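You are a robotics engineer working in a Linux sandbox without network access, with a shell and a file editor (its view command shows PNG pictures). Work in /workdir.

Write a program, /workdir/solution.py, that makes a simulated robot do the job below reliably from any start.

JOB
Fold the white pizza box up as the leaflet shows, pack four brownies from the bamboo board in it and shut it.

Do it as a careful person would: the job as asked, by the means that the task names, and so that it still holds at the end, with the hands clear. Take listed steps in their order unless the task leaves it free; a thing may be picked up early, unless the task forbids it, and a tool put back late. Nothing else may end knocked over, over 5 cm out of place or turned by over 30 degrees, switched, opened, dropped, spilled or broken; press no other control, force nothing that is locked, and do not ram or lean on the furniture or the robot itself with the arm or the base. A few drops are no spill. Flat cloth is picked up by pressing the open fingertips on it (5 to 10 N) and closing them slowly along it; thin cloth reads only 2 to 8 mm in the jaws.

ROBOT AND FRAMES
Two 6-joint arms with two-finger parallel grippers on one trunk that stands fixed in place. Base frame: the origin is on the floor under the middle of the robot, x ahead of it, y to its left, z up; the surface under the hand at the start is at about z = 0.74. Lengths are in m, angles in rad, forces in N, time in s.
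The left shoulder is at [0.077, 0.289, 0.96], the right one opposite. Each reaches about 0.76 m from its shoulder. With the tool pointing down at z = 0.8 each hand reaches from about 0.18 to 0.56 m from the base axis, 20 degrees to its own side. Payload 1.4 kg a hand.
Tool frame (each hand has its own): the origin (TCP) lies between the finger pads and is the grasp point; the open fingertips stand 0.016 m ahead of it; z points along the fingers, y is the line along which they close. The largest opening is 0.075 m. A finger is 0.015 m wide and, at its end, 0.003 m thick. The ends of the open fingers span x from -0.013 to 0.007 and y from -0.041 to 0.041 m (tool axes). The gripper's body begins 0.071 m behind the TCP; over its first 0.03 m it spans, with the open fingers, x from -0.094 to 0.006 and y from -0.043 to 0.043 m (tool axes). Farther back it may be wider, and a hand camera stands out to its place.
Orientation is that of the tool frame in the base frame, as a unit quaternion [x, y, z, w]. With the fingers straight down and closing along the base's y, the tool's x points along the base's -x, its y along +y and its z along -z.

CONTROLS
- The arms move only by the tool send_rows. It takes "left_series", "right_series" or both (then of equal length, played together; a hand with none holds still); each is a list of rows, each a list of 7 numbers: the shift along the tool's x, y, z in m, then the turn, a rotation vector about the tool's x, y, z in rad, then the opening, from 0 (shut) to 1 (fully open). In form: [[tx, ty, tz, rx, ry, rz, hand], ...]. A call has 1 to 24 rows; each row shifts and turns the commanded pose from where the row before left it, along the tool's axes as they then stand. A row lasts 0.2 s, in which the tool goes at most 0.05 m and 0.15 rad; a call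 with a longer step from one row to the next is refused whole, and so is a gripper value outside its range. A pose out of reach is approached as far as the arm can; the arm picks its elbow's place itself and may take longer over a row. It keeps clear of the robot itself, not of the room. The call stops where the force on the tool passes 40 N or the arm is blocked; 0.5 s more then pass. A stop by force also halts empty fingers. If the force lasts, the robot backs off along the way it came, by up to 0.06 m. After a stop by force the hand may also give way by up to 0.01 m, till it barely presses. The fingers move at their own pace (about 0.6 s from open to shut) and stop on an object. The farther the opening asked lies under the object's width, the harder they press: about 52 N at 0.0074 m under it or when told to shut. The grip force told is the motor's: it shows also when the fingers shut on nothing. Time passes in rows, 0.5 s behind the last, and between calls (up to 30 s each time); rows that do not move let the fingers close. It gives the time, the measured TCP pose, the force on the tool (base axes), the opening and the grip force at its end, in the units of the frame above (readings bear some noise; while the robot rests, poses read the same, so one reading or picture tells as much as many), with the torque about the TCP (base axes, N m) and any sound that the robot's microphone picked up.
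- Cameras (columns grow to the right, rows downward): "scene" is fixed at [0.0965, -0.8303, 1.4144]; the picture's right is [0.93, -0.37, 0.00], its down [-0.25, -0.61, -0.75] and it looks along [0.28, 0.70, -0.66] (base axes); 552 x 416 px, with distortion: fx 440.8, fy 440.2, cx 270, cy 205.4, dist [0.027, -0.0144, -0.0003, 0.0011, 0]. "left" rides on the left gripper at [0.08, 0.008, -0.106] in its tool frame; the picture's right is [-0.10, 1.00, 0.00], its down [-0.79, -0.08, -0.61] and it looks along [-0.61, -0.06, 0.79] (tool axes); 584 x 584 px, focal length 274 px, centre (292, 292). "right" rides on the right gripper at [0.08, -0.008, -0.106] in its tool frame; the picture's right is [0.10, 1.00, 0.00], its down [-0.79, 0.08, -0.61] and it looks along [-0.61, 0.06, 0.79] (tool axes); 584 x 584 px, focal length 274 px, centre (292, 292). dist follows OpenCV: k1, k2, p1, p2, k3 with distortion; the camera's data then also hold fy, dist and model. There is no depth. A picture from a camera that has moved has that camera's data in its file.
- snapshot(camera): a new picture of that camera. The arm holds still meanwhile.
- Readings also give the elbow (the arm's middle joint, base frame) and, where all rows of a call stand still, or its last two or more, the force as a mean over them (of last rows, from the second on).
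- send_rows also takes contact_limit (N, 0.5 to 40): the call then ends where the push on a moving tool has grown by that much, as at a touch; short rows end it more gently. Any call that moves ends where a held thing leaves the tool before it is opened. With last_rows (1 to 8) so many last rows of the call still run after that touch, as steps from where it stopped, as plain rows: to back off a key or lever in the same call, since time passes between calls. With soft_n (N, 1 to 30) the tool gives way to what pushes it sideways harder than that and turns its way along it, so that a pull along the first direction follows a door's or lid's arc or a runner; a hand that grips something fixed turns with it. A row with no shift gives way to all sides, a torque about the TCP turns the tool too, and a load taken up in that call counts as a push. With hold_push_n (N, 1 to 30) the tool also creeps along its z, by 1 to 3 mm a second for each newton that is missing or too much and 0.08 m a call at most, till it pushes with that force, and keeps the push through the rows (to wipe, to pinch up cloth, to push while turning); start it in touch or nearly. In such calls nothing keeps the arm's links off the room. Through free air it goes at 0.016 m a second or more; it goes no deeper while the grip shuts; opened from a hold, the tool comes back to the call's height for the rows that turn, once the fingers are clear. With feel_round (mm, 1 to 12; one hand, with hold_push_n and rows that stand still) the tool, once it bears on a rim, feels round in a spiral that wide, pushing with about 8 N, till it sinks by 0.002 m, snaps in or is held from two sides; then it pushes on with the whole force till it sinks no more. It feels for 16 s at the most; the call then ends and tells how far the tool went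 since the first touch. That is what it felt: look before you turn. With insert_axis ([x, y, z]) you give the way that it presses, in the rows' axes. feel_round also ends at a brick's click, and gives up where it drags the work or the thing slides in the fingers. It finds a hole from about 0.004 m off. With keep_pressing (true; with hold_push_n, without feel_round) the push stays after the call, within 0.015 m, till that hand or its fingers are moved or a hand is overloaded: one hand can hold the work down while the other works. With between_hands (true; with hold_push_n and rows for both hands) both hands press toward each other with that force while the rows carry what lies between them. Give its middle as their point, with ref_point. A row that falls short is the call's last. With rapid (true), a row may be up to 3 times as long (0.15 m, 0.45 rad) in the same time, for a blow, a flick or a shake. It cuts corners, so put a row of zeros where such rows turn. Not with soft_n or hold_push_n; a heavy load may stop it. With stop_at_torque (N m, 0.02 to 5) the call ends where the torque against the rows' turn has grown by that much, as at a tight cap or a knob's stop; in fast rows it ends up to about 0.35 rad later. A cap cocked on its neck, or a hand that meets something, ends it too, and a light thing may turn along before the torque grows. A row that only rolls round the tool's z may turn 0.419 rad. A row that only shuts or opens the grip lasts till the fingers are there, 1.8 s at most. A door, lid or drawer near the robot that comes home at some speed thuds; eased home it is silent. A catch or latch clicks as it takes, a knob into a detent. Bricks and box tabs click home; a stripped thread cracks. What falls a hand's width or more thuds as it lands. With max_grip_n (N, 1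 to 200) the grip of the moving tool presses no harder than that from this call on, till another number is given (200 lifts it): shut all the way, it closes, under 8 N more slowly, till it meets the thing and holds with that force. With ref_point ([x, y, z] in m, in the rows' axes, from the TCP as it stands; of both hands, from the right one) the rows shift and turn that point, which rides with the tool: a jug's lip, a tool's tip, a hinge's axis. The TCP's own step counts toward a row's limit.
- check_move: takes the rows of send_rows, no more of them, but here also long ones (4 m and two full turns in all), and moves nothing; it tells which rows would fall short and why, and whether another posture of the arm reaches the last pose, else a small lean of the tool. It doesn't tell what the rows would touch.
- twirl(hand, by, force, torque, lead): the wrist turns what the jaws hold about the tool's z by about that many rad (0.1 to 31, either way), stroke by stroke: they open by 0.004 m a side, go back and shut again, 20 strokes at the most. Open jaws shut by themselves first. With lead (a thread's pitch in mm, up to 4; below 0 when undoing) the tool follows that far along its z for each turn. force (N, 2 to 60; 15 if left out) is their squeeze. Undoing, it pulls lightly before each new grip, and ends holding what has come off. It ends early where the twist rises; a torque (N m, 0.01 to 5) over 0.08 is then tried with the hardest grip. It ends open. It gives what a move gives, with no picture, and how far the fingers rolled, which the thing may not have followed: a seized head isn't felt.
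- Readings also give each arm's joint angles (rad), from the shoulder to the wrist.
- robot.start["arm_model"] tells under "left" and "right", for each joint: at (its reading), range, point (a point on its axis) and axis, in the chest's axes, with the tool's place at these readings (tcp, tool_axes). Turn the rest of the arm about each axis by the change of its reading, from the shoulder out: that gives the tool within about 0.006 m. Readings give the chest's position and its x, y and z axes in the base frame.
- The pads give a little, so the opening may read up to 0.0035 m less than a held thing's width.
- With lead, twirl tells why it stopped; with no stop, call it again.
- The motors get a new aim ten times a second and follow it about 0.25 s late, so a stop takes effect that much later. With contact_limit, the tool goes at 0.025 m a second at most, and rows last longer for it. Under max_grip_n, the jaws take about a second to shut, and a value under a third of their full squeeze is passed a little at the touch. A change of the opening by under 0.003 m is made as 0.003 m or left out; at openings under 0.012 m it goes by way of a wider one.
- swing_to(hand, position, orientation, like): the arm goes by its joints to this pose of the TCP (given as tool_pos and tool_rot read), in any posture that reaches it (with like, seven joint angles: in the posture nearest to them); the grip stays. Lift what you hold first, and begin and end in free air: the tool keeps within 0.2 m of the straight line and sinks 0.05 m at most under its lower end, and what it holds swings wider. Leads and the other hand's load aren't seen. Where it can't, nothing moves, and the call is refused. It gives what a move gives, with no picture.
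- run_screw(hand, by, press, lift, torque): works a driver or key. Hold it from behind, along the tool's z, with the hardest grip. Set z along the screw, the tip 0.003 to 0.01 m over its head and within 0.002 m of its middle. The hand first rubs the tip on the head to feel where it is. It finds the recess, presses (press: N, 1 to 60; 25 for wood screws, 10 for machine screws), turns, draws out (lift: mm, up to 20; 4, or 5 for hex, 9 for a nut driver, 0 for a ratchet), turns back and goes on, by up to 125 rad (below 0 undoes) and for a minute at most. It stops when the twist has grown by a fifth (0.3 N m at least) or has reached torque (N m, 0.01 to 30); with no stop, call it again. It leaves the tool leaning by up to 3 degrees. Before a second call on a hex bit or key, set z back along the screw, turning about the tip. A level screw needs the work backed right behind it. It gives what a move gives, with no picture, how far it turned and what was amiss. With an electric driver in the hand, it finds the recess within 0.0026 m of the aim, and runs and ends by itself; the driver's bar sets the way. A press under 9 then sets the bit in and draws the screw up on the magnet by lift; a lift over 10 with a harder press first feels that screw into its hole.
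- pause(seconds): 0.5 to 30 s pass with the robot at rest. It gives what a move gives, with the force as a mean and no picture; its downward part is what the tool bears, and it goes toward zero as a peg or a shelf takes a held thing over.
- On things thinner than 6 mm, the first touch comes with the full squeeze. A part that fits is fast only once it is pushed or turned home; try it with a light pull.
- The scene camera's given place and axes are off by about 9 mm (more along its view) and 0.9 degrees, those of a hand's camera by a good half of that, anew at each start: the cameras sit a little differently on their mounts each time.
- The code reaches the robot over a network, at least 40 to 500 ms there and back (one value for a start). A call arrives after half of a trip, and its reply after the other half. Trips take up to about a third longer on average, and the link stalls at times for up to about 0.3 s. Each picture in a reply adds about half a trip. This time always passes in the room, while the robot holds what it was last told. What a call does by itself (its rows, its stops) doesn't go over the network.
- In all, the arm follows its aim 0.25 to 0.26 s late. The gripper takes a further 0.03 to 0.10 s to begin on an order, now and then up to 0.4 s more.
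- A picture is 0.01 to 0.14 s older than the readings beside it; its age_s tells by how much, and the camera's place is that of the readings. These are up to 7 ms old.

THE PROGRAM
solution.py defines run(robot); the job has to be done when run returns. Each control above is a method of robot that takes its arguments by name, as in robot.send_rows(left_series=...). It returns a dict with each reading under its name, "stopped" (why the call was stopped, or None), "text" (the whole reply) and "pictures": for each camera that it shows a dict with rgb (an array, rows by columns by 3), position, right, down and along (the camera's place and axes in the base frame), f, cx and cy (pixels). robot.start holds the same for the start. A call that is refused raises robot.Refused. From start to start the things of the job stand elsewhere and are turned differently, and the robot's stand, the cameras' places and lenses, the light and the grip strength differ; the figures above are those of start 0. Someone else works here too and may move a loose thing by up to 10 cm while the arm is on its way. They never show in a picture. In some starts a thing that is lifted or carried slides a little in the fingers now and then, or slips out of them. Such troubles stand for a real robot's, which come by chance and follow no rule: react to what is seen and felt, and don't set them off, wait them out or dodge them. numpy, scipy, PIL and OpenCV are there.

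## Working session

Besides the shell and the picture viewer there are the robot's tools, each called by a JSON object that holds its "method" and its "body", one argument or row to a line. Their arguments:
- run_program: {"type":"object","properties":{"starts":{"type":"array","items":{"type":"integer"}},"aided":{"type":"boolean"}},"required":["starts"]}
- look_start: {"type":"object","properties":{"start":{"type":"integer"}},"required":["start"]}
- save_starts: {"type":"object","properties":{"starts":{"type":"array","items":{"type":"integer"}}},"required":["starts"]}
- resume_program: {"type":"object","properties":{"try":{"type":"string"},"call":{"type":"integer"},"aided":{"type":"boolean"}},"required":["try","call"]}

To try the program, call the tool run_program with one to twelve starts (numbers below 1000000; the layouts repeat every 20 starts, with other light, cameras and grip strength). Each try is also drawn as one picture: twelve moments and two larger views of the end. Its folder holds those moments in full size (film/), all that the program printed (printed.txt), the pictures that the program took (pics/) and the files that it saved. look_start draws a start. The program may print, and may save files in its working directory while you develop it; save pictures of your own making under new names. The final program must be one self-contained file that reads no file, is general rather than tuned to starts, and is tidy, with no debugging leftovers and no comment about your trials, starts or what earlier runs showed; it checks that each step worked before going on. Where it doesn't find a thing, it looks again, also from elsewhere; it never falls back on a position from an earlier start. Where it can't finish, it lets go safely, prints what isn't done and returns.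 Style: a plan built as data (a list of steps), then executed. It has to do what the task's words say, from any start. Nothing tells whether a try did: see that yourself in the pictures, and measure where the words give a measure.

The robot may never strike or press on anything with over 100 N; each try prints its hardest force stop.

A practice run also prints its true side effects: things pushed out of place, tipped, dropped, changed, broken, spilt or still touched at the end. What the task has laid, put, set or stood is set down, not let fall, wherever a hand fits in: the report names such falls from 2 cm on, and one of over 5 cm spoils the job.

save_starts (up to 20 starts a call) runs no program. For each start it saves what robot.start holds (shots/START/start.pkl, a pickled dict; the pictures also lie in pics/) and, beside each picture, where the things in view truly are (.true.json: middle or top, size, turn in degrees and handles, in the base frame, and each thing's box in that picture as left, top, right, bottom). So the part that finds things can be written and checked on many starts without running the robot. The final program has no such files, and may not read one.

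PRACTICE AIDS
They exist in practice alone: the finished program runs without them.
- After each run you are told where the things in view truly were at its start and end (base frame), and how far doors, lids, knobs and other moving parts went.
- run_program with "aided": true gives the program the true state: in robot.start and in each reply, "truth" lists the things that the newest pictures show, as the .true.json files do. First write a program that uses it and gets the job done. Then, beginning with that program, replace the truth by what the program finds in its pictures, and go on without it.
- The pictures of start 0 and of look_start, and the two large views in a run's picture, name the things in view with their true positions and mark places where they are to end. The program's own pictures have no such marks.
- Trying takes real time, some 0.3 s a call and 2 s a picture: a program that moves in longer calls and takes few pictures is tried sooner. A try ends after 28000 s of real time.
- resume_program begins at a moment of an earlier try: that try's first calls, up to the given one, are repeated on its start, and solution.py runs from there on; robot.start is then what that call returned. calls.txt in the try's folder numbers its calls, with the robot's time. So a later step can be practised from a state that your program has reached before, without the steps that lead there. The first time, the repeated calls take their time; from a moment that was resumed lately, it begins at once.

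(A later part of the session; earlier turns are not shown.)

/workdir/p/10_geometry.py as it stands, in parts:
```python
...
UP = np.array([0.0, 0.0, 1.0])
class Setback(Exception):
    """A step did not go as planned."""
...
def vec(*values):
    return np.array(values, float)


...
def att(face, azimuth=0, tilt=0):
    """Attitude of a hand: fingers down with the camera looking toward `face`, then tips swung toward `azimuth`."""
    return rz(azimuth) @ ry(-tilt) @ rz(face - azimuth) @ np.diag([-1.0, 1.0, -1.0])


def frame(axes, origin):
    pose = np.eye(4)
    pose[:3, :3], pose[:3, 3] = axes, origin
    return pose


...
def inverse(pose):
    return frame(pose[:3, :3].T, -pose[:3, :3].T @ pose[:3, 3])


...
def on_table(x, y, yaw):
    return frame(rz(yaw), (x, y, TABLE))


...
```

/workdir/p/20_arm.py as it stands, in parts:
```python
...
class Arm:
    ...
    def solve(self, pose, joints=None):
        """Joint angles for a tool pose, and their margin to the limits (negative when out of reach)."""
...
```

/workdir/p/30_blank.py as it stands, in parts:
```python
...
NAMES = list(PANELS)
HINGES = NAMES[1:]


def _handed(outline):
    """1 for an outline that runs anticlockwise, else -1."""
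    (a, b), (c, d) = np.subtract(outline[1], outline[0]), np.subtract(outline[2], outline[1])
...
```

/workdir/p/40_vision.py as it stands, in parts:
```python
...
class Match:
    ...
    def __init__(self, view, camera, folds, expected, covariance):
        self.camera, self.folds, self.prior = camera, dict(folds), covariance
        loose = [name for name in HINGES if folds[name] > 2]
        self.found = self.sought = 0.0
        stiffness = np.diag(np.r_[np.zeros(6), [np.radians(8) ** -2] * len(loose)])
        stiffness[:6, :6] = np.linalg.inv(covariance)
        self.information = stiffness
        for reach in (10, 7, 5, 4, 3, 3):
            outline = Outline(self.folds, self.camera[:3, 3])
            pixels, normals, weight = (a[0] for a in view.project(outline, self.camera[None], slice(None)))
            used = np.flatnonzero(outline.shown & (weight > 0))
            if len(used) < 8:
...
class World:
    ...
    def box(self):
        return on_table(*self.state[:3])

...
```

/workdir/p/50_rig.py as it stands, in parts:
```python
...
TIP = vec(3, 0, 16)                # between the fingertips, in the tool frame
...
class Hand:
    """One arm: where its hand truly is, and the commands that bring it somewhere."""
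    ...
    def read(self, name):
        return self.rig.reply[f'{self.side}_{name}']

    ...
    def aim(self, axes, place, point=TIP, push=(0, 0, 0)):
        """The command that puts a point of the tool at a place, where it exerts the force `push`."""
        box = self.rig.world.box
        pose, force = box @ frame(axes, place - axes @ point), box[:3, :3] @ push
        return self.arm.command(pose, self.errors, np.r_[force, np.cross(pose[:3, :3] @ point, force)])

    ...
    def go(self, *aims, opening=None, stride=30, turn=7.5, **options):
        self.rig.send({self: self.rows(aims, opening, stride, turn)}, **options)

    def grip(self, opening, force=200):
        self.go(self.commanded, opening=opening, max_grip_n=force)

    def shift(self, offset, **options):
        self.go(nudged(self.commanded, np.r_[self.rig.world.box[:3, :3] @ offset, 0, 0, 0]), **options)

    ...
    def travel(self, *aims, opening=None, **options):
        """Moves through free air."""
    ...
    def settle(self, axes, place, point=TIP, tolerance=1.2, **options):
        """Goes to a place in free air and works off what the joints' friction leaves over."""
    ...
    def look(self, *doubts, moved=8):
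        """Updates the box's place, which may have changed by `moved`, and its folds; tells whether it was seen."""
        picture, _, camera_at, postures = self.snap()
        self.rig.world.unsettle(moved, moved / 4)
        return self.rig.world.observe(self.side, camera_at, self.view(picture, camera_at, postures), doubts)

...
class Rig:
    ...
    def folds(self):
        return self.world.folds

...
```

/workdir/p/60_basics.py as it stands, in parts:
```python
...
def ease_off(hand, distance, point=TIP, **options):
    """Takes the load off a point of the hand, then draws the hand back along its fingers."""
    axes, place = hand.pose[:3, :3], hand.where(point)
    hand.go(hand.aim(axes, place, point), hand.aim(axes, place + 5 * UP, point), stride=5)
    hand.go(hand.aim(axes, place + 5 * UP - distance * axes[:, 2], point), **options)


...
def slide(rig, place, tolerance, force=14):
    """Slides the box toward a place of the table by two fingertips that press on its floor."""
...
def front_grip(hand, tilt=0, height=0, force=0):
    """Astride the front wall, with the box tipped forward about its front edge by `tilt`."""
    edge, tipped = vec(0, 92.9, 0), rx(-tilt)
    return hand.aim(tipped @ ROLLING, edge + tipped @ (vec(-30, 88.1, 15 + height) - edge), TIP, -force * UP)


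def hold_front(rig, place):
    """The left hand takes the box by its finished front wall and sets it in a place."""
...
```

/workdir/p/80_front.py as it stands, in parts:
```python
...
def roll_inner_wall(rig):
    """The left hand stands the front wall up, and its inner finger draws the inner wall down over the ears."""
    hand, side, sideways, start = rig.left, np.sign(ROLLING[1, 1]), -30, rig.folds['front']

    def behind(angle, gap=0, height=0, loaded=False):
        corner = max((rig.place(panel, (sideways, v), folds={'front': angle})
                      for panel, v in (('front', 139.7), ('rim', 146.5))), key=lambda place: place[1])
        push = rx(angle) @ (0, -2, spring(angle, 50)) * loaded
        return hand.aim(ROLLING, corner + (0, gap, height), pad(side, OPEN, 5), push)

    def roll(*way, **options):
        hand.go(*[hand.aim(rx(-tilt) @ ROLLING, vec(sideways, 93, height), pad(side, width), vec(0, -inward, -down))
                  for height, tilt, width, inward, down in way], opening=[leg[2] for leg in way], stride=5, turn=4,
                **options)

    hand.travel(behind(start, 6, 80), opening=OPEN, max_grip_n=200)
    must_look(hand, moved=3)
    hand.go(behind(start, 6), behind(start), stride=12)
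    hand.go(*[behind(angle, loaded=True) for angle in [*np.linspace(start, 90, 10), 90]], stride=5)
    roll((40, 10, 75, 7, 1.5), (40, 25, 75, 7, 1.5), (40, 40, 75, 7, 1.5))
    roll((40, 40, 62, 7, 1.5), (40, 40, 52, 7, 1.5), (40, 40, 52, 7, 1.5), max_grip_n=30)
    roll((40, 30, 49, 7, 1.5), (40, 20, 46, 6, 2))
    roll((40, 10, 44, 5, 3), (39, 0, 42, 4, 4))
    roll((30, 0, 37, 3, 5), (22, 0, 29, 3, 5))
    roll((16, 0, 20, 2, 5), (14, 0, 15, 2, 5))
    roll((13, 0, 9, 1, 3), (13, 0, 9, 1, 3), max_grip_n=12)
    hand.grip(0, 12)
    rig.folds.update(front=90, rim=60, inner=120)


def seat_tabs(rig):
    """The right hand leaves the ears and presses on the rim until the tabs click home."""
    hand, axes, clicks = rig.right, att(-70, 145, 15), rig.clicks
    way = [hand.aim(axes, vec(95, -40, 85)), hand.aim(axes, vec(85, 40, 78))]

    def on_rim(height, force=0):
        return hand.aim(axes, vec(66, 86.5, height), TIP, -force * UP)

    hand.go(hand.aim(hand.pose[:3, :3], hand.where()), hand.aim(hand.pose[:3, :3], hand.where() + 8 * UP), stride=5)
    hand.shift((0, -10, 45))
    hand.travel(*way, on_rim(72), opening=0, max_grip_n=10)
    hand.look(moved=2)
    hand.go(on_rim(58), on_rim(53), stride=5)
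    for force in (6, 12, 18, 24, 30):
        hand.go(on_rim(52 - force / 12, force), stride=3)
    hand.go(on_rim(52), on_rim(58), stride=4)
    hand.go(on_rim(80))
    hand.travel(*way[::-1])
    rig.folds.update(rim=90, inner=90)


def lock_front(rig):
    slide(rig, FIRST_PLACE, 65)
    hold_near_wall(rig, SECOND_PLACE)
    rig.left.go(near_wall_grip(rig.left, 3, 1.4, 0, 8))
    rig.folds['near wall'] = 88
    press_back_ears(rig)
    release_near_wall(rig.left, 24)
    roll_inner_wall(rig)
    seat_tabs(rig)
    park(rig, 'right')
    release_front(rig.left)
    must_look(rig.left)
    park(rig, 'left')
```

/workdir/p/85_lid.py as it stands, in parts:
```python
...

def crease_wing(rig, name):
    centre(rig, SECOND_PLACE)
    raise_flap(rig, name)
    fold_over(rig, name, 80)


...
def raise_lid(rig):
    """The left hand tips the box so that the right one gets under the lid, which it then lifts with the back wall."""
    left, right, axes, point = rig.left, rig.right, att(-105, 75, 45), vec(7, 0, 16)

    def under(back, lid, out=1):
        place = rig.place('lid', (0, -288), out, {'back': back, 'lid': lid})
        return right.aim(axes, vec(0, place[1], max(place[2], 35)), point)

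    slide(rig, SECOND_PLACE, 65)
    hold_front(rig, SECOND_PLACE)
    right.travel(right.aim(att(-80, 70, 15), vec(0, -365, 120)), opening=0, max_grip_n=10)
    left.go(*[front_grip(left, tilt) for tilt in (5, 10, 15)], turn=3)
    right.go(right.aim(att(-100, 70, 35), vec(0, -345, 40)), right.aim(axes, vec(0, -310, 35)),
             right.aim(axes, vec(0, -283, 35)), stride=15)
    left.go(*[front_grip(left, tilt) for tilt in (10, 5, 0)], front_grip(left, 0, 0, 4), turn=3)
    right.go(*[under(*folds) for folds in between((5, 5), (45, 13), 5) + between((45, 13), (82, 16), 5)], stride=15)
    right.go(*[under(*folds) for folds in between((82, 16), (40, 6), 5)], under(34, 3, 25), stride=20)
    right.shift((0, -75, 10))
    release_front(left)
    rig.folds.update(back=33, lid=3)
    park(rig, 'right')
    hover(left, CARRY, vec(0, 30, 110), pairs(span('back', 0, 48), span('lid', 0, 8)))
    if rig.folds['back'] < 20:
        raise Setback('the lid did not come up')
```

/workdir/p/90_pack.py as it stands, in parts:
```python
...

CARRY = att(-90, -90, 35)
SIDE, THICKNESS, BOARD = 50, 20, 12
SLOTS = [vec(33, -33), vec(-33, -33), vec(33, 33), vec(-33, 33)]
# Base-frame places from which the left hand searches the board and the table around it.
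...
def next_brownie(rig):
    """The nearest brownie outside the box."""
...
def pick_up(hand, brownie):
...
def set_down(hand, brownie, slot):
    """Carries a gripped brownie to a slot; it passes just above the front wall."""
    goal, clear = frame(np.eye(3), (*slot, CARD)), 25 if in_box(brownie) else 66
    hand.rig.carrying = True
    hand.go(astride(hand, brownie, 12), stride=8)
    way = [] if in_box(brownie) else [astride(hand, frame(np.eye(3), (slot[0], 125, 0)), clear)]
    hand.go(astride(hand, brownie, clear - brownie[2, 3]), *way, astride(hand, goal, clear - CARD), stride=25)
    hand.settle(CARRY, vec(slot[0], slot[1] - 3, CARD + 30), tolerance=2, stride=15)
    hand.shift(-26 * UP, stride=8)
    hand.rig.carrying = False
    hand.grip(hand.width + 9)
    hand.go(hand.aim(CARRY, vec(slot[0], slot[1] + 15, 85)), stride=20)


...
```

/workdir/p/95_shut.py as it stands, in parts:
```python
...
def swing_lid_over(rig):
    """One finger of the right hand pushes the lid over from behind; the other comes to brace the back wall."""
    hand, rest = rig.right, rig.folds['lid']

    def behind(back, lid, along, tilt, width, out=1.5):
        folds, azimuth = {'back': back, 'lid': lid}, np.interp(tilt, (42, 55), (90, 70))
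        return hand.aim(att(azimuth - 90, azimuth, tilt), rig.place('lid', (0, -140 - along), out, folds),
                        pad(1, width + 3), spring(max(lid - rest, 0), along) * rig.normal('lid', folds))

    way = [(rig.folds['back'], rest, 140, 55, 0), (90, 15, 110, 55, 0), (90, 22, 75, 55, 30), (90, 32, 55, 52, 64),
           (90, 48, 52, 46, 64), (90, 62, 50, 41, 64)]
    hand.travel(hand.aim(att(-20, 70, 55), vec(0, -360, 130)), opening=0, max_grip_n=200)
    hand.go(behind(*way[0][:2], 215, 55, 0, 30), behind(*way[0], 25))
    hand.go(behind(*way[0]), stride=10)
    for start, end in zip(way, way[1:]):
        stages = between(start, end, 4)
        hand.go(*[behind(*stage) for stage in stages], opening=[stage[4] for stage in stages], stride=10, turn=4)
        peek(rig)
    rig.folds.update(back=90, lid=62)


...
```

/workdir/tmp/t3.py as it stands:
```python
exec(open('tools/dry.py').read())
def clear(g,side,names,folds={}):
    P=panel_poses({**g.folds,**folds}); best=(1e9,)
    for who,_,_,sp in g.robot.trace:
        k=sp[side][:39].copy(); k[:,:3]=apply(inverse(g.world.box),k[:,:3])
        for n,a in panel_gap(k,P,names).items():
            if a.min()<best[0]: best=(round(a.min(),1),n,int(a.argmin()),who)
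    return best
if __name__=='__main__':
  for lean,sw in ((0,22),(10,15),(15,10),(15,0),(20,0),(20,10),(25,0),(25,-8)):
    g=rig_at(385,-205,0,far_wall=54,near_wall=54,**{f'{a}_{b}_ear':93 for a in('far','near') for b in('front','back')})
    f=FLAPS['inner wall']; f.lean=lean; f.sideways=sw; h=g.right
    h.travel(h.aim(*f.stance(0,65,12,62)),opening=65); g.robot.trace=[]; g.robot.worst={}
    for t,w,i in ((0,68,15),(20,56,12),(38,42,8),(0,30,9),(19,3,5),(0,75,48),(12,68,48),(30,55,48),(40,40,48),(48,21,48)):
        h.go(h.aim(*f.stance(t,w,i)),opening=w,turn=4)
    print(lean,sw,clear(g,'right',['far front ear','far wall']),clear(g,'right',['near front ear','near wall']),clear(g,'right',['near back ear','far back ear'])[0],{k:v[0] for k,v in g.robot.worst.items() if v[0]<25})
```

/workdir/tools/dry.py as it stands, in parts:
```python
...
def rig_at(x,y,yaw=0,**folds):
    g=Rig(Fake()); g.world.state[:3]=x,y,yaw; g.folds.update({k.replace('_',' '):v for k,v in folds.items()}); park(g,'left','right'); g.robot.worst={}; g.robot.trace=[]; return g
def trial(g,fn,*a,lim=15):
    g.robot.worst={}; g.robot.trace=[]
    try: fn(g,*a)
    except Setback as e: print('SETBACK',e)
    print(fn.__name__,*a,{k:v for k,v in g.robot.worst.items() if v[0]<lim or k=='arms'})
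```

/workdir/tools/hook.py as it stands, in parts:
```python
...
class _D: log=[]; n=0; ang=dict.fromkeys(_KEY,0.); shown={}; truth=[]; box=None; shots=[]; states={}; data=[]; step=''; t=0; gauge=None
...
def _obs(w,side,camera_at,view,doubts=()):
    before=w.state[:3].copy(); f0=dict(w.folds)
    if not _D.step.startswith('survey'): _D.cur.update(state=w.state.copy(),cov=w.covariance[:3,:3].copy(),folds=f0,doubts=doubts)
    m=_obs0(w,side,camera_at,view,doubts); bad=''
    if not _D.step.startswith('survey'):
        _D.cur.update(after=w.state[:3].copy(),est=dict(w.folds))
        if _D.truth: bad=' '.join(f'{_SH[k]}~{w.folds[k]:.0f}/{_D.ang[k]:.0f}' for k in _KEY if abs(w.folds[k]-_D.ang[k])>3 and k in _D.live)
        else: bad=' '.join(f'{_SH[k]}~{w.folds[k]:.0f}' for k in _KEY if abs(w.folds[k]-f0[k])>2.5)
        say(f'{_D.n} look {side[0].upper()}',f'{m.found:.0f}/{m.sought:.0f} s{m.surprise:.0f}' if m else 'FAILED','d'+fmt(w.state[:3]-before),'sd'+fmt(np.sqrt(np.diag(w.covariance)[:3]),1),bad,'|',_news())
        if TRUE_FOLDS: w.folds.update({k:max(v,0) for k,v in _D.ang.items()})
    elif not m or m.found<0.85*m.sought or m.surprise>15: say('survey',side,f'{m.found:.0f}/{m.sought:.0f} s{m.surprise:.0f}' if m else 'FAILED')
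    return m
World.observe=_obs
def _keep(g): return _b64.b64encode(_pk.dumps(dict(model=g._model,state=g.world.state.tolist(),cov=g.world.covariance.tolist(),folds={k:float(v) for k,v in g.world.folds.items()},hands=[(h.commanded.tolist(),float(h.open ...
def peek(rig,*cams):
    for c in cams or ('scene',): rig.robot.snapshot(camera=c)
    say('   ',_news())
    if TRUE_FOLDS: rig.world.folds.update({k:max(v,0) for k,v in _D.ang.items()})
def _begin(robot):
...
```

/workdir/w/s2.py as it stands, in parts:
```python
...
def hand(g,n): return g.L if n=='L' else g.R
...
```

```bash
cd /workdir; python3 - <<'E'
def sub(f,a,b):
    s=open(f).read(); assert s.count(a)==1,(f,a,s.count(a)); open(f,'w').write(s.replace(a,b))
def cut(f,a,b,new=''):
    s=open(f).read(); i=s.index(a); j=s.index(b,i) if b else len(s); open(f,'w').write(s[:i]+new+s[j:]); return s[i:j]
f='p/80_front.py'
cut(f,'    roll((30, 0, 37','    rig.folds.update(front=90','''    roll((30, 0, 37, 3, 5), (22, 0, 29, 3, 5))
    roll((19, 0, 20, 2, 4), (18, 0, 15, 2, 4))
    roll((18, 0, 9, 1, 3), (18, 0, 9, 1, 3), max_grip_n=12)
    hand.grip(0, 12)
''')
cut(f,'def seat_tabs','def lock_front','''def seat_tabs(rig):
    """The right hand leaves the ears and presses on the rim, and the left one strokes down, till the tabs click."""
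    left, right, axes, clicks = rig.left, rig.right, att(-70, 145, 15), rig.clicks
    way = [right.aim(axes, vec(95, -40, 85)), right.aim(axes, vec(85, 40, 78))]

    def on_rim(height, force=0):
        return right.aim(axes, vec(66, 85.5, height), TIP, -force * vec(0, 0.08, 1))

    ease_off(right, 0)
    right.shift((0, -10, 45))
    right.travel(*way, on_rim(72), opening=0, max_grip_n=10)
    right.look(moved=2)
    right.settle(axes, vec(66, 85.5, 59), stride=8)
    right.go(on_rim(54), on_rim(53, 8), stride=4)
    extra = 0
    for force in (16, 24, 28, 28):
        right.go(on_rim(53, force + extra), stride=3)
        extra = np.clip(extra + 0.6 * (force - right.force[2]), -8, 8)
    for height, force in ((-1, 6), (-4, 10), (-7, 14)):
        if rig.clicks == clicks:
            left.go(front_grip(left, 0, height, force), stride=2)
    for opening in (13, 0, 12, 0):
        if rig.clicks == clicks:
            left.grip(opening, 12)
    left.go(front_grip(left, 0, -3), stride=3)
    right.go(on_rim(53), on_rim(59), stride=4)
    right.go(on_rim(80))
    right.travel(*way[::-1])
    if rig.clicks == clicks:
        raise Setback('the tabs did not click home')
    rig.folds.update(rim=82, inner=98)


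''')
E
./b "*FROM('lock_front','crease_flap')" 063_4:lock_front 063_17:lock_front
```

```text
resume 063_start4 354
resume 063_start17 365
```

{"method": "resume_program", "body": {
  "try": "063_start4",
  "call": 354,
  "aided": true
}}

```text
start 4: the program ran to its end; ended at 1068 s after 252 calls; force stops 0; side effects: none; picture: runs/064_start4/film.png
truly, at the start (base frame, m): white pizza box middle [0.401, -0.18, 0.741], turned -170.0 degrees; brownie middle [0.341, 0.088, 0.762], turned -93.0 degrees; white pizza box inside top [0.401, -0.182, 0.743], turned -170.0 degrees; brownie middle [0.427, 0.086, 0.762], turned -88.0 degrees; brownie middle [0.343, 0.173, 0.762], turned -86.0 degrees; brownie middle [0.428, 0.172, 0.762], turned -95.0 degrees; bamboo board middle [0.385, 0.13, 0.746], turned -90.0 degrees; white pizza box right side middle [0.292, -0.2, 0.741], turned to 0.0 degrees (shut 90.0, open 0.0); white pizza box front wall middle [0.38, -0.066, 0.741], turned to -0.0 degrees (shut 90.0, open 0.0); white pizza box right front ear middle [0.271, -0.085, 0.741], turned to -0.0 degrees (shut 90.0, open 0.0); white pizza box wall top middle [0.376, -0.039, 0.741], turned to -0.0 degrees (shut 90.0, open 0.0); white pizza box back wall middle [0.422, -0.294, 0.741], turned to -0.0 degrees (shut 90.0, open 0.0); white pizza box inner wall middle [0.371, -0.013, 0.741], turned to 0.0 degrees (shut 90.0, open 0.0); white pizza box right back ear middle [0.313, -0.313, 0.741], turned to 0.0 degrees (shut 90.0, open 0.0); white pizza box left side middle [0.51, -0.161, 0.741], turned to 0.0 degrees (shut 90.0, open 0.0); white pizza box left front ear middle [0.489, -0.045, 0.741], turned to -0.0 degrees (shut 90.0, open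 0.0)
truly, at the end (base frame, m): white pizza box middle [0.356, -0.16, 0.741], turned -178.0 degrees; brownie middle [0.341, 0.088, 0.762], turned -93.0 degrees; white pizza box inside top [0.357, -0.162, 0.743], turned -178.0 degrees; brownie middle [0.427, 0.086, 0.762], turned -88.0 degrees; brownie middle [0.428, 0.172, 0.762], turned -95.0 degrees; white pizza box lid flap middle [0.365, -0.484, 0.757], turned to 53.7 degrees (shut 90.0, open 0.0); white pizza box lid middle [0.363, -0.386, 0.741], turned to -0.0 degrees (shut 90.0, open 0.0); white pizza box left lid wing middle [0.446, -0.387, 0.76], turned to 85.0 degrees (shut 90.0, open 0.0); white pizza box right lid wing middle [0.279, -0.392, 0.76], turned to 84.4 degrees (shut 90.0, open 0.0); bamboo board middle [0.385, 0.13, 0.746], turned -90.0 degrees; white pizza box back wall middle [0.36, -0.276, 0.741], turned to -0.0 degrees (shut 90.0, open 0.0); white pizza box left back ear middle [0.419, -0.247, 0.766], turned to 88.1 degrees (shut 90.0, open 0.0); white pizza box right back ear middle [0.299, -0.249, 0.766], turned to 90.9 degrees (shut 90.0, open 0.0); white pizza box wall top middle [0.354, -0.072, 0.79], turned to 79.2 degrees (shut 90.0, open 0.0); white pizza box right front ear middle [0.296, -0.073, 0.766], turned to 89.9 degrees (shut 90.0, open 0.0); white pizza box front wall middle [0.354, -0.068, 0.766], turned to 89.5 degrees (shut 90.0, open 0.0)
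truly, parts that move: white pizza box right side turns from 90 (shut) to 0 (open) degrees: 0 at the start, 0 to 103.1 on the way, 88.6 at the end; white pizza box front wall turns from 90 (shut) to 0 (open) degrees: -0 at the start, -0.1 to 109.8 on the way, 89.5 at the end; white pizza box right front ear turns from 90 (shut) to 0 (open) degrees: -0 at the start, -0 to 172 on the way, 89.9 at the end; white pizza box wall top turns from 90 (shut) to 0 (open) degrees: -0 at the start, -0 to 81.2 on the way, 79.2 at the end; white pizza box back wall turns from 90 (shut) to 0 (open) degrees: -0 at the start, -0.9 to 0.7 on the way, -0 at the end; white pizza box inner wall turns from 90 (shut) to 0 (open) degrees: 0 at the start, 0 to 151.3 on the way, 99.7 at the end; white pizza box right back ear turns from 90 (shut) to 0 (open) degrees: 0 at the start, 0 to 172 on the way, 90.9 at the end; white pizza box left side turns from 90 (shut) to 0 (open) degrees: 0 at the start, 0 to 104.9 on the way, 88.6 at the end
```

```bash
cd /workdir; ./lg 064 "roll_inne" | sed -E 's/ [RL]\([^)]*\) e/ e/' | cut -c1-120 | tail -n +5 | head -75
```

```text
23 roll_inne e(-8,-1,-2) r(0,2,-1) F(-3,8,2) w47 g2 | rim=4 in=85 bk=0 box=(374,-166)0
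24 roll_inne e(-5,-3,-2) r(-1,1,0) F(-1,6,2) w44 g1 | rim=6 in=108
25 roll_inne e(-3,-6,-2) r(-2,1,0) F(1,-1,2) w29 g1 | rim=9 in=136
26 roll_inne e(-1,-7,2) r(-2,0,0) F(1,1,5) w18 g22 | fr=91 rim=21 in=137
27 roll_inne e(-1,-8,1) r(-1,0,0) F(-2,2,4) w18 g10 | rim=27 in=134
28 grip:roll_inne e(-1,-8,1) r(-2,0,0) F(-2,1,5) w18 g10
31 seat_tabs e(0,-11,45) F(2,0,-2) w60 g0 | Ff=90 Nf=90 Fb=88 Nb=91 rim=29 in=133
33 look R 49/60 s2 d(0,-3,0) rim~60/30 in~120/132 | N=91 rim=30 in=132
36 seat_tabs e(1,1,4) r(1,0,0) F(1,2,11) w0 g0 | F=91 rim=33 in=131
37 seat_tabs e(2,1,4) r(1,0,0) F(3,1,19) w0 g0 | rim=38 in=129
38 seat_tabs e(-1,0,3) r(1,1,0) F(0,1,24) w0 g0 | rim=46 in=126
39 seat_tabs e(-1,-1,2) r(0,1,0) F(1,3,28) w0 g0 | F=88 N=88 fr=90 rim=66 in=114
40 seat_tabs e(-2,-1,2) r(0,1,0) F(1,2,28) w0 g0
41 seat_tabs e(0,-3,2) r(-1,0,0) F(-1,-2,8) w9 g11 | F=89 N=89 rim=77 in=104
 ! heard: click, click
42 seat_tabs e(1,-3,3) F(0,0,14) w9 g12 | rim=80 in=100
43 seat_tabs e(-1,-1,1) F(1,-1,2) w9 g11 | rim=81 in=99
44 seat_tabs e(1,-1,-1) F(-1,0,0) w0 g0
45 seat_tabs e(1,-2,-1) F(1,0,-1) w0 g0
48 grip:release_f e(-1,-1,1) F(0,0,0) w28 g0 | rim=79 in=100 box=(374,-167)-1
49 release_f e(0,-1,-1) F(0,1,-1) w28 g0
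50 look L 142/165 s1 d(-3,-1,0) fr~101/90
== crease_wing far wing @51 t748
53 look R 136/136 s0 d(1,-2,0)
54 raise_fla e(1,0,2) F(0,0,0) w60 g0
55 look R 111/111 s1 d(0,0,0)
60 grip:roll_edge e(3,0,1) r(1,-1,0) F(0,0,25) w54 g6 | box=(375,-167)0
61 roll_edge e(-17,0,-13) r(-1,3,0) F(0,-1,15) w0 g0 | box=(376,-168)0
62 roll_edge e(0,0,0) F(0,-1,-1) w12 g0 | box=(375,-167)0
63 raise_fla e(-2,0,1) r(1,0,0) F(-4,2,0) w65 g0
65 look R 135/135 s0 d(0,1,1)
66 raise_fla e(0,0,1) F(-3,1,1) w60 g0
67 look R 111/111 s1 d(1,0,0)
72 grip:roll_edge e(0,1,1) r(1,0,0) F(0,1,27) w52 g7 | box=(377,-168)0
73 roll_edge e(-9,-1,-7) r(-1,2,0) F(-1,1,22) w22 g0 | Fw=10 box=(378,-168)0
74 roll_edge e(0,-1,1) F(-1,0,-1) w34 g0 | box=(377,-168)0
75 raise_fla e(-1,0,2) F(-2,1,0) w66 g0
77 look R 136/136 s0 d(3,0,0) Fw~14/10
78 raise_fla e(1,-1,2) F(-3,0,1) w61 g0
79 look R 108/108 s1 d(0,-1,0)
84 grip:roll_edge e(-5,0,1) r(0,1,0) F(1,-1,26) w53 g7
85 roll_edge e(1,1,0) r(0,-1,-1) F(1,1,21) w44 g4 | Fw=64
86 roll_edge e(-1,0,1) F(1,-1,-2) w56 g0 | Fw=29 box=(376,-168)-1
87 raise_fla e(-2,0,1) F(-4,1,0) w65 g0
89 look R 127/127 s0 d(-1,1,0)
90 raise_fla e(0,-1,2) F(0,1,1) w51 g0
91 look R 109/109 s1 d(0,-1,0)
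96 grip:roll_edge e(-4,0,1) r(0,1,0) F(1,0,25) w40 g12
97 roll_edge e(4,0,1) r(-1,-1,0) F(4,2,17) w31 g11 | Fw=73 box=(375,-168)-1
98 roll_edge e(0,-1,1) F(0,0,-2) w43 g0 | Fw=35 box=(374,-167)-1
99 raise_fla e(-2,0,2) F(-4,1,0) w65 g0
101 look R 123/123 s0 d(-2,1,-1)
102 raise_fla e(0,0,3) F(0,1,1) w49 g0
103 look R 108/110 s1 d(1,-1,0)
108 close_upr e(0,-2,0) F(0,-2,20) w35 g4 | Fw=49
109 close_upr e(-1,-1,0) F(0,1,21) w24 g4 | Fw=67
110 close_upr e(2,-2,1) r(0,0,-1) F(2,-1,21) w14 g3 | Fw=81
111 close_upr e(-1,-1,1) r(0,1,0) F(2,1,0) w2 g58 | Fw=96 box=(372,-167)-1
112 close_upr e(-2,-1,1) F(3,-1,0) w2 g26 | Fw=105 Nw=2 box=(371,-166)-2t2
113 close_upr e(-3,-1,1) F(-3,1,0) w2 g25 | Fw=87 box=(371,-168)-1t2
114 close_upr e(-1,-1,2) F(-2,0,0) w55 g0 | Fw=53 Nw=1 box=(370,-168)-2
115 raise_fla e(-2,-1,0) F(-1,-1,0) w65 g0
117 look R 89/89 s0 d(-5,1,0)
119 look R 117/117 s1 d(0,-2,0)
124 fold_over e(2,0,1) r(0,-1,-1) F(0,1,24) w51 g0 | Fw=98
125 fold_over e(4,1,2) r(0,-1,0) F(2,3,24) w34 g0 | Fw=124
126 fold_over e(6,1,0) r(1,-2,0) F(-1,-1,23) w18 g0 | Fw=166
127 fold_over e(2,0,0) r(0,-1,0) F(-2,-1,15) w75 g0 | Fw=85 box=(369,-168)-2
131 look R 109/111 s1 d(-1,0,0)
== crease_wing near wing @131 t874
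133 look R 122/126 s0 d(-1,0,0)
134 raise_fla e(-1,-1,3) F(0,0,1) w60 g0
135 look R 100/109 s0 d(0,0,0)
140 grip:roll_edge e(0,1,-1) F(1,1,25) w50 g8 | Nw=2 box=(369,-169)-2
141 roll_edge e(-10,-1,1) r(0,2,0) F(-4,0,19) w38 g6 | Nw=45 box=(370,-168)-2
```

```bash
cd /workdir; ./lg 064 "== crease_flap" | grep -vE "raise_fla|look" | sed -E 's/ [RL]\([^)]*\) e/ e/' | cut -c1-100 | paste - - ; python3 - <<'E'
def sub(f,a,b):
    s=open(f).read(); assert s.count(a)==1,(f,a,s.count(a)); open(f,'w').write(s.replace(a,b))
f='p/40_vision.py'
sub(f,"        loose = [name for name in HINGES if folds[name] > 2]\n","        loose = [name for name in HINGES if folds[name] > 2 and folds[name] != LOCKED.get(name)]\n")
sub('p/30_blank.py',"HINGES = NAMES[1:]\n","""HINGES = NAMES[1:]
# The folds that the seated tabs hold fast.
LOCKED = {'front': 89.9, 'rim': 80.1, 'inner': 99.9, 'far wall': 88.9, 'near wall': 88.9,
          'far front ear': 89.9, 'near front ear': 89.9}
""")
sub('p/80_front.py',"    rig.folds.update(rim=82, inner=98)\n","    rig.folds.update(LOCKED)\n")
s=open('tools/hook.py').read()
s=s.replace("w.folds.update({k:max(v,0) for k,v in _D.ang.items()})","_true(w)").replace("rig.world.folds.update({k:max(v,0) for k,v in _D.ang.items()})","_true(rig.world)")
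s=s.replace("def _keep(g)","def _true(w):\n    w.folds.update({k:max(v,0) for k,v in _D.ang.items()})\n    if w.folds['rim']>76 and w.folds['front']>85: w.folds.update(LOCKED)\ndef _keep(g)")
open('tools/hook.py','w').write(s)
E
./b "*FROM('raise_lid','pack')" 064_4:end
```

```text
== crease_flap @198 t983	207 grip:roll_edge e(-4,0,0) r(0,1,0) F(-1,2,25) w57 g6
208 roll_edge e(4,-3,0) r(0,-1,0) F(0,-7,22) w45 g7 | flap=50 box=(359,-168)1	209 roll_edge e(-1,-1,0) F(1,1,-1) w58 g0 | flap=21 box=(359,-165)1
219 grip:roll_edge e(-2,-2,0) r(-1,1,0) F(2,0,25) w36 g7 | flap=24 box=(359,-164)1	220 roll_edge e(0,-2,0) F(0,-1,29) w34 g10 | flap=62
221 roll_edge e(-2,-2,0) F(0,0,-1) w46 g0 | flap=29	231 grip:roll_edge e(-4,2,0) r(0,1,0) F(1,0,24) w37 g10 | flap=30
232 roll_edge e(2,-4,1) r(0,-1,0) F(-1,-4,26) w30 g13 | flap=74	233 roll_edge e(-1,0,-1) F(0,0,-1) w42 g0 | flap=36
242 close_upr e(-2,-2,0) F(0,-1,19) w36 g3 | flap=41	243 close_upr e(-1,-2,0) F(2,-1,19) w24 g3 | flap=63
244 close_upr e(-5,-2,0) r(0,1,0) F(-3,0,18) w13 g3 | flap=78	245 close_upr e(-1,1,0) r(1,0,0) F(2,-1,0) w2 g58 | flap=98 box=(358,-163)1
246 close_upr e(-1,1,-1) r(1,0,0) F(1,-1,0) w2 g25 | lid=1 flap=105 box=(356,-162)2	247 close_upr e(-2,1,1) F(-2,1,1) w2 g24 | lid=2 flap=87 box=(357,-162)1
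248 close_upr e(-1,-1,0) F(0,-1,0) w55 g0 | lid=0 flap=54 box=(356,-160)2	== end @251 t1066
 	
resume 064_start4 605
```

{"method": "resume_program", "body": {
  "try": "064_start4",
  "call": 605,
  "aided": true
}}

```text
start 4: the program ran to its end; ended at 1097 s after 15 calls; force stops 0; side effects: bake box front is still touched; bake box inner is still touched; picture: runs/065_start4/film.png
truly, at the start (base frame, m): white pizza box middle [0.401, -0.18, 0.741], turned -170.0 degrees; brownie middle [0.341, 0.088, 0.762], turned -93.0 degrees; white pizza box inside top [0.401, -0.182, 0.743], turned -170.0 degrees; brownie middle [0.427, 0.086, 0.762], turned -88.0 degrees; brownie middle [0.343, 0.173, 0.762], turned -86.0 degrees; brownie middle [0.428, 0.172, 0.762], turned -95.0 degrees; bamboo board middle [0.385, 0.13, 0.746], turned -90.0 degrees; white pizza box right side middle [0.292, -0.2, 0.741], turned to 0.0 degrees (shut 90.0, open 0.0); white pizza box front wall middle [0.38, -0.066, 0.741], turned to -0.0 degrees (shut 90.0, open 0.0); white pizza box right front ear middle [0.271, -0.085, 0.741], turned to -0.0 degrees (shut 90.0, open 0.0); white pizza box wall top middle [0.376, -0.039, 0.741], turned to -0.0 degrees (shut 90.0, open 0.0); white pizza box back wall middle [0.422, -0.294, 0.741], turned to -0.0 degrees (shut 90.0, open 0.0); white pizza box inner wall middle [0.371, -0.013, 0.741], turned to 0.0 degrees (shut 90.0, open 0.0); white pizza box right back ear middle [0.313, -0.313, 0.741], turned to 0.0 degrees (shut 90.0, open 0.0); white pizza box left side middle [0.51, -0.161, 0.741], turned to 0.0 degrees (shut 90.0, open 0.0); white pizza box left front ear middle [0.489, -0.045, 0.741], turned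 to -0.0 degrees (shut 90.0, open 0.0)
truly, at the end (base frame, m): white pizza box middle [0.369, -0.16, 0.742], turned 180.0 degrees; brownie middle [0.341, 0.088, 0.762], turned -93.0 degrees; white pizza box inside top [0.369, -0.161, 0.743], turned 180.0 degrees; brownie middle [0.427, 0.086, 0.762], turned -88.0 degrees; brownie middle [0.343, 0.173, 0.762], turned -86.0 degrees; brownie middle [0.428, 0.172, 0.762], turned -95.0 degrees; white pizza box right front ear middle [0.311, -0.071, 0.766], turned to 89.6 degrees (shut 90.0, open 0.0); white pizza box inner wall middle [0.369, -0.074, 0.767], turned to 102.7 degrees (shut 90.0, open 0.0); white pizza box front wall middle [0.369, -0.068, 0.766], turned to 89.7 degrees (shut 90.0, open 0.0); white pizza box wall top middle [0.369, -0.071, 0.79], turned to 77.7 degrees (shut 90.0, open 0.0); white pizza box lid flap middle [0.368, -0.449, 0.865], turned to 53.6 degrees (shut 90.0, open 0.0); white pizza box right side middle [0.282, -0.159, 0.766], turned to 88.7 degrees (shut 90.0, open 0.0); white pizza box lid middle [0.368, -0.37, 0.805], turned to -0.4 degrees (shut 90.0, open 0.0); white pizza box left side middle [0.456, -0.16, 0.766], turned to 88.7 degrees (shut 90.0, open 0.0); white pizza box right lid wing middle [0.284, -0.364, 0.823], turned to 84.4 degrees (shut 90.0, open 0.0); white pizza box left lid wing middle [0.452, -0.364, 0.823], turned to 85.0 degrees (shut 90.0, open 0.0)
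truly, parts that move: white pizza box right side turns from 90 (shut) to 0 (open) degrees: 0 at the start, 0 to 92 on the way, 88.7 at the end; white pizza box front wall turns from 90 (shut) to 0 (open) degrees: -0 at the start, -0 to 90.7 on the way, 89.7 at the end; white pizza box right front ear turns from 90 (shut) to 0 (open) degrees: -0 at the start, -0 to 91.1 on the way, 89.6 at the end; white pizza box wall top turns from 90 (shut) to 0 (open) degrees: -0 at the start, -0 to 81.2 on the way, 77.7 at the end; white pizza box back wall turns from 90 (shut) to 0 (open) degrees: -0 at the start, -0.9 to 0.6 on the way, 0.1 at the end; white pizza box inner wall turns from 90 (shut) to 0 (open) degrees: 0 at the start, 0 to 137.1 on the way, 102.7 at the end; white pizza box right back ear turns from 90 (shut) to 0 (open) degrees: 0 at the start, 0 to 98.2 on the way, 90.9 at the end; white pizza box left side turns from 90 (shut) to 0 (open) degrees: 0 at the start, 0 to 92 on the way, 88.7 at the end
```

```bash
cd /workdir; ./lg 065 | sed -E 's/ [RL]\([^)]*\) e/ e/' | cut -c1-110 | head -70
```

```text
== raise_lid @1 t1068
4 look L 118/126 s0 d(1,1,0) | F=88 N=88 Ff=90 Nf=90 Fb=88 Nb=91 fr=90 rim=79 in=100 Fw=85 Nw=84 flap=54 box=(
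5 hold_fron e(-2,-1,1) F(-2,2,2) w34 g0
6 grip:hold_fron e(-1,-2,0) F(-1,1,1) w9 g24 | in=101 box=(357,-163)2
7 drag e(-1,-1,1) F(0,0,0) w9 g24 | box=(367,-160)0
9 raise_lid e(-1,-1,0) F(1,-2,1) w9 g24 | in=102 lid=-1 box=(367,-156)0t14
10 raise_lid e(0,-1,0) F(2,-2,-2) w0 g43 | F=89
11 raise_lid e(-1,-2,0) F(-1,2,3) w9 g24 | lid=8 box=(369,-160)0t1
12 raise_lid e(0,-3,0) F(2,-2,0) w0 g43 | N=89 rim=78 lid=11
13 raise_lid e(0,0,1) F(-2,2,1) w0 g43 | lid=0 box=(369,-160)0
 ! right hand out of reach, approached as far as the arm can: row 3 (row 3: joint 4 at its end (1 is at the sh
14 raise_lid e(1,-55,5) F(-2,1,0) w0 g43 | in=103
SETBACK a pose was out of reach
== end @14 t1097
 
```

```bash
cd /workdir; python3 - <<'E'
def sub(f,a,b):
    s=open(f).read(); assert s.count(a)==1,(f,a,s.count(a)); open(f,'w').write(s.replace(a,b))
f='p/85_lid.py'
sub(f,"under(34, 3, 25), stride=20)\n    right.shift((0, -75, 10))\n","under(28, 0, 25), stride=20)\n    right.go(right.aim(att(-100, 70, 35), vec(0, -325, 60)), beyond)\n")
sub(f,"    right.travel(right.aim(att(-80, 70, 15), vec(0, -365, 120)), opening=0, max_grip_n=10)\n","    beyond = right.aim(att(-80, 70, 15), vec(0, -365, 120))\n    right.travel(beyond, opening=0, max_grip_n=10)\n")
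E
cat > tmp/t7.py <<'E'
exec(open('tools/dry.py').read())
exec(open('tmp/t3.py').read().split('if __name__')[0].split('\n',1)[1])
peek=lambda *a:None
Hand.grip=lambda s,o,f=200:s.go(s.commanded,opening=o if o else 10 if f>5 else 49)
Hand.sight=lambda s:(0,0)
for place in ((380,-155),(390,-165),(370,-145)):
    SECOND_PLACE=place; print(place)
    g=rig_at(*place,0,far_wing=86,near_wing=86,flap=54,far_back_ear=90,near_back_ear=90); g.folds.update(LOCKED)
    trial(g,raise_lid); g.robot.trace=g.robot.trace[[i for i,t in enumerate(g.robot.trace) if t[0].startswith('raise_lid')][-6]:]; print(clear(g,'right',['lid','flap','far wing','near wing']))
    for (x,y,yaw),slot in zip(((430,70,-15),(340,70,15),(440,180,15),(330,180,-15)),SLOTS):
        b=inverse(g.world.box)@on_table(x,y,yaw); b[2,3]=12; brownies_in=lambda *a:[b]
        trial(g,lambda g:set_down(g.left,pick_up(g.left,next_brownie(g)),slot)); print('   ',clear(g,'left',['lid','flap','back','far wall','near wall','front','inner','far back ear','near back ear']))
    trial(g,shut)
E
python3 tmp/t7.py | cut -c1-230
```

```text
(380, -155)
raise_lid {'arms': (100, 'raise_lid:30', (59, 13))}
(np.float64(4.6), 'flap', 13, 'park:17')
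<lambda> {'arms': (117, 'set_down:81', (59, 35))}
    (np.float64(-3.5), 'front', 3, '<lambda>:4')
<lambda> {'arms': (104, 'set_down:81', (59, 35))}
    (np.float64(-3.5), 'front', 3, '<lambda>:4')
<lambda> {'arms': (147, 'next_brownie:45', (35, 35))}
    (np.float64(-0.1), 'far wall', 32, '<lambda>:4')
<lambda> {'arms': (169, 'set_down:81', (59, 35))}
    (np.float64(-0.1), 'near wall', 19, '<lambda>:4')
SETBACK a pose is out of reach of the right hand
shut {'arms': (190, 'hover:87', (22, 35))}
(390, -165)
raise_lid {'joint r': (14, 'raise_lid:27', '(-49,66,70,74,54,46)'), 'arms': (100, 'raise_lid:30', (59, 13))}
(np.float64(2.4), 'flap', 26, 'park:17')
<lambda> {'joint l': (-57, 'set_down:82', '(50,83,10,58,68,-34)'), 'arms': (113, 'set_down:81', (22, 35))}
    (np.float64(-3.5), 'front', 3, '<lambda>:4')
<lambda> {'joint l': (-107, 'set_down:79', '(33,137,-105,120,67,-37)'), 'table l': (-29, 'pick_up:68', ''), 'arms': (94, 'set_down:81', (59, 35))}
    (np.float64(-3.5), 'front', 3, '<lambda>:4')
<lambda> {'joint l': (-89, 'pick_up:68', '(9,131,-87,120,58,-61)'), 'table l': (-3, 'pick_up:68', ''), 'arms': (141, 'next_brownie:45', (22, 35))}
    (np.float64(-0.1), 'far wall', 32, '<lambda>:4')
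<lambda> {'joint l': (-103, 'pick_up:68', '(12,135,-101,148,55,-94)'), 'table l': (-18, '<lambda>:4', ''), 'arms': (159, 'set_down:81', (59, 35))}
    (np.float64(-0.1), 'near wall', 19, '<lambda>:4')
SETBACK a pose is out of reach of the right hand
shut {'joint l': (-74, 'hover:87', '(29,122,-72,99,48,41)'), 'table l': (6, 'hold_rim:11', ''), 'arms': (179, 'hover:87', (22, 35))}
(370, -145)
raise_lid {'arms': (100, 'raise_lid:30', (59, 13)), 'platform l': (11, 'hold_front:191', '')}
(np.float64(3.3), 'flap', 26, 'park:17')
<lambda> {'arms': (122, 'set_down:81', (59, 35))}
    (np.float64(-3.5), 'front', 3, '<lambda>:4')
<lambda> {'arms': (114, 'set_down:81', (59, 35))}
    (np.float64(-3.5), 'front', 3, '<lambda>:4')
<lambda> {'arms': (154, 'next_brownie:45', (35, 35))}
    (np.float64(-0.1), 'far wall', 32, '<lambda>:4')
<lambda> {'arms': (179, 'set_down:81', (59, 35))}
    (np.float64(-0.1), 'near wall', 19, '<lambda>:4')
SETBACK a pose is out of reach of the right hand
shut {'arms': (200, 'hover:87', (22, 36))}
```

```bash
cd /workdir; python3 - <<'E'
def sub(f,a,b):
    s=open(f).read(); assert s.count(a)==1,(f,a,s.count(a)); open(f,'w').write(s.replace(a,b))
f='p/85_lid.py'
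sub(f,"vec(0, -325, 60)), beyond)\n","vec(0, -325, 60)), beyond)\n    right.shift(100 * UP)\n")
sub(f,"def crease_wing","THIRD_PLACE = (380, -138)\n\n\ndef crease_wing")
sub(f,"    slide(rig, SECOND_PLACE, 65)\n    hold_front(rig, SECOND_PLACE)\n","    slide(rig, SECOND_PLACE, 65)\n    hold_front(rig, THIRD_PLACE)\n")
sub('p/90_pack.py',"att(-90, -90, 35)","att(-90, -90, 27)")
E
sed -i 's/((380,-155),(390,-165),(370,-145))/((380,-138),(390,-148),(370,-128))/; s/SECOND_PLACE=place/THIRD_PLACE=place/; s/^    trial(g,shut)//' tmp/t7.py
cat >> tmp/t7.py <<'E'
    def m(ax,p,pt=TIP): return round(np.degrees(ARMS['right'].solve(g.world.box@frame(ax,p-ax@pt))[1]))
    print([(a,t,p,m(att(a-90,a,t),vec(*p))) for a,t in ((70,55),(70,45),(60,45),(70,30)) for p in ((0,-340,110),(0,-290,90),(0,-240,80))])
E
python3 tmp/t7.py | cut -c1-330 | grep -v "^<lambda> {'arms': ([0-9]*, '[a-z_]*:[0-9]*', ([0-9]*, [0-9]*))}$"
```

```text
(380, -138)
raise_lid {'joint r': (-2, 'raise_lid:36', '(-43,39,57,90,76,36)'), 'arms': (101, 'raise_lid:33', (59, 13))}
(np.float64(53.3), 'near wing', 13, 'park:17')
<lambda> {'joint l': (-57, 'set_down:82', '(51,83,11,65,73,-36)'), 'arms': (111, 'set_down:81', (59, 35))}
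    (np.float64(0.3), 'far wall', 31, '<lambda>:4')
<lambda> {'joint l': (-100, '<lambda>:4', '(36,134,-98,122,73,-36)'), 'table l': (-14, 'pick_up:68', ''), 'arms': (93, 'set_down:81', (59, 35))}
    (np.float64(0.3), 'near wall', 18, '<lambda>:4')
<lambda> {'joint l': (-84, 'pick_up:68', '(13,126,-82,122,66,-60)'), 'table l': (9, '<lambda>:4', ''), 'arms': (139, 'next_brownie:45', (59, 35))}
    (np.float64(0.3), 'far wall', 31, '<lambda>:4')
<lambda> {'joint l': (-104, 'pick_up:68', '(17,134,-102,147,63,-88)'), 'table l': (-14, '<lambda>:4', ''), 'arms': (158, 'set_down:81', (59, 35))}
    (np.float64(0.3), 'near wall', 18, '<lambda>:4')
[(70, 55, (0, -340, 110), -6), (70, 55, (0, -290, 90), 11), (70, 55, (0, -240, 80), 25), (70, 45, (0, -340, 110), 5), (70, 45, (0, -290, 90), 19), (70, 45, (0, -240, 80), 32), (60, 45, (0, -340, 110), 16), (60, 45, (0, -290, 90), 31), (60, 45, (0, -240, 80), 43), (70, 30, (0, -340, 110), 16), (70, 30, (0, -290, 90), 28), (70, 30
(390, -148)
raise_lid {'joint r': (-5, 'raise_lid:36', '(-43,44,49,93,76,36)'), 'arms': (101, 'raise_lid:33', (59, 13))}
(np.float64(57.0), 'flap', 13, 'park:17')
<lambda> {'joint l': (-57, 'set_down:86', '(50,72,24,63,73,-37)'), 'arms': (113, 'set_down:81', (59, 35))}
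    (np.float64(-6.2), 'far wall', 31, '<lambda>:4')
    (np.float64(0.3), 'near wall', 18, '<lambda>:4')
    (np.float64(0.3), 'far wall', 31, '<lambda>:4')
    (np.float64(0.3), 'near wall', 18, '<lambda>:4')
[(70, 55, (0, -340, 110), -11), (70, 55, (0, -290, 90), 7), (70, 55, (0, -240, 80), 22), (70, 45, (0, -340, 110), 1), (70, 45, (0, -290, 90), 17), (70, 45, (0, -240, 80), 29), (60, 45, (0, -340, 110), 13), (60, 45, (0, -290, 90), 28), (60, 45, (0, -240, 80), 41), (70, 30, (0, -340, 110), 13), (70, 30, (0, -290, 90), 26), (70, 30
(370, -128)
raise_lid {'joint r': (1, 'raise_lid:36', '(-43,35,64,87,76,36)'), 'arms': (101, 'raise_lid:33', (59, 13)), 'platform l': (11, 'hold_front:191', '')}
(np.float64(50.3), 'flap', 13, 'park:17')
    (np.float64(0.3), 'far wall', 31, '<lambda>:4')
    (np.float64(0.3), 'near wall', 18, '<lambda>:4')
    (np.float64(0.3), 'far wall', 31, '<lambda>:4')
    (np.float64(0.3), 'near wall', 18, '<lambda>:4')
[(70, 55, (0, -340, 110), -2), (70, 55, (0, -290, 90), 13), (70, 55, (0, -240, 80), 27), (70, 45, (0, -340, 110), 8), (70, 45, (0, -290, 90), 22), (70, 45, (0, -240, 80), 34), (60, 45, (0, -340, 110), 19), (60, 45, (0, -290, 90), 33), (60, 45, (0, -240, 80), 43), (70, 30, (0, -340, 110), 18), (70, 30, (0, -290, 90), 30), (70, 30
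```

```bash
cd /workdir; python3 - <<'E'
def sub(f,a,b):
    s=open(f).read(); assert s.count(a)==1,(f,a,s.count(a)); open(f,'w').write(s.replace(a,b))
f='p/85_lid.py'
sub(f,"    right.shift(100 * UP)\n","    right.travel(right.aim(*BEHIND_LID))\n")
sub(f,"THIRD_PLACE = (380, -138)\n","THIRD_PLACE = (380, -140)\nBEHIND_LID = (att(-50), vec(0, -360, 215))\n")
sub(f,"back=33, lid=3","back=30, lid=0")
f='p/90_pack.py'
sub(f,"att(-90, -90, 27)","att(-90, -90, 32)")
sub(f,"[vec(33, -33), vec(-33, -33), vec(33, 33), vec(-33, 33)]","[vec(32, -18), vec(-32, -18), vec(32, 42), vec(-32, 42)]")
sub(f,"hand.width + 9","hand.width + 8")
sub(f,"slot[1] + 15, 85","slot[1] + 25, 85")
f='p/95_shut.py'
sub(f,'''    hand.travel(hand.aim(att(-20, 70, 55), vec(0, -360, 130)), opening=0, max_grip_n=200)
    hand.go(behind(*way[0][:2], 215, 55, 0, 30), behind(*way[0], 25))
''','''    hand.travel(hand.aim(*BEHIND_LID), hand.aim(att(-30, 60, 35), vec(0, -340, 85)), opening=0, max_grip_n=200)
    hand.go(behind(*way[0], 30))
''')
E
sed -i 's/((380,-138),(390,-148),(370,-128))/((380,-140),(388,-148),(372,-132))/; /def m(ax/d; /print(\[(a,t/d' tmp/t7.py; echo "    trial(g,shut); g.robot.trace=[t for t in g.robot.trace if t[0].startswith('swing_lid')][:-22]; print(clear(g,'right',['lid','flap','far wing','near wing'],dict(back=30,lid=0,flap=54)))" >> tmp/t7.py
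python3 tmp/t7.py | cut -c1-230 | grep -v "^<lambda> {'arms': ([0-9]*, '[a-z_]*:[0-9]*', ([0-9]*, [0-9]*))}$"
```

```text
(380, -140)
raise_lid {'joint r': (4, 'raise_lid:37', '(-34,35,60,84,90,16)'), 'arms': (101, 'raise_lid:34', (59, 13))}
(np.float64(70.5), 'flap', 26, 'park:17')
    (np.float64(1.6), 'far wall', 31, '<lambda>:4')
    (np.float64(1.6), 'near wall', 18, '<lambda>:4')
    (np.float64(1.6), 'far wall', 31, '<lambda>:4')
    (np.float64(1.6), 'near wall', 18, '<lambda>:4')
shut {'arms': (107, 'press_lid:64', (13, 26)), 'joint r': (4, 'swing_lid_over:25', '(-34,35,60,84,90,16)')}
(np.float64(-20.2), 'flap', 32, 'swing_lid_over:30')
(388, -148)
raise_lid {'joint r': (1, 'raise_lid:37', '(-34,39,55,87,90,16)'), 'arms': (101, 'raise_lid:34', (59, 13))}
(np.float64(71.7), 'flap', 26, 'raise_lid:37')
    (np.float64(1.6), 'far wall', 31, '<lambda>:4')
    (np.float64(1.6), 'near wall', 18, '<lambda>:4')
    (np.float64(1.6), 'far wall', 31, '<lambda>:4')
    (np.float64(1.6), 'near wall', 18, '<lambda>:4')
shut {'arms': (107, 'press_lid:64', (13, 26)), 'joint r': (1, 'swing_lid_over:25', '(-34,38,55,87,90,15)')}
(np.float64(-20.2), 'flap', 32, 'swing_lid_over:30')
(372, -132)
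raise_lid {'joint r': (5, 'raise_lid:37', '(-34,32,65,83,90,16)'), 'arms': (101, 'raise_lid:34', (59, 13)), 'platform l': (13, 'hold_front:191', '')}
(np.float64(68.9), 'flap', 26, 'park:17')
    (np.float64(1.6), 'far wall', 31, '<lambda>:4')
    (np.float64(1.6), 'near wall', 18, '<lambda>:4')
    (np.float64(1.6), 'far wall', 31, '<lambda>:4')
    (np.float64(1.6), 'near wall', 18, '<lambda>:4')
shut {'arms': (107, 'press_lid:64', (13, 26)), 'joint r': (5, 'swing_lid_over:25', '(-34,32,65,83,90,16)')}
(np.float64(-20.2), 'flap', 32, 'swing_lid_over:30')
```

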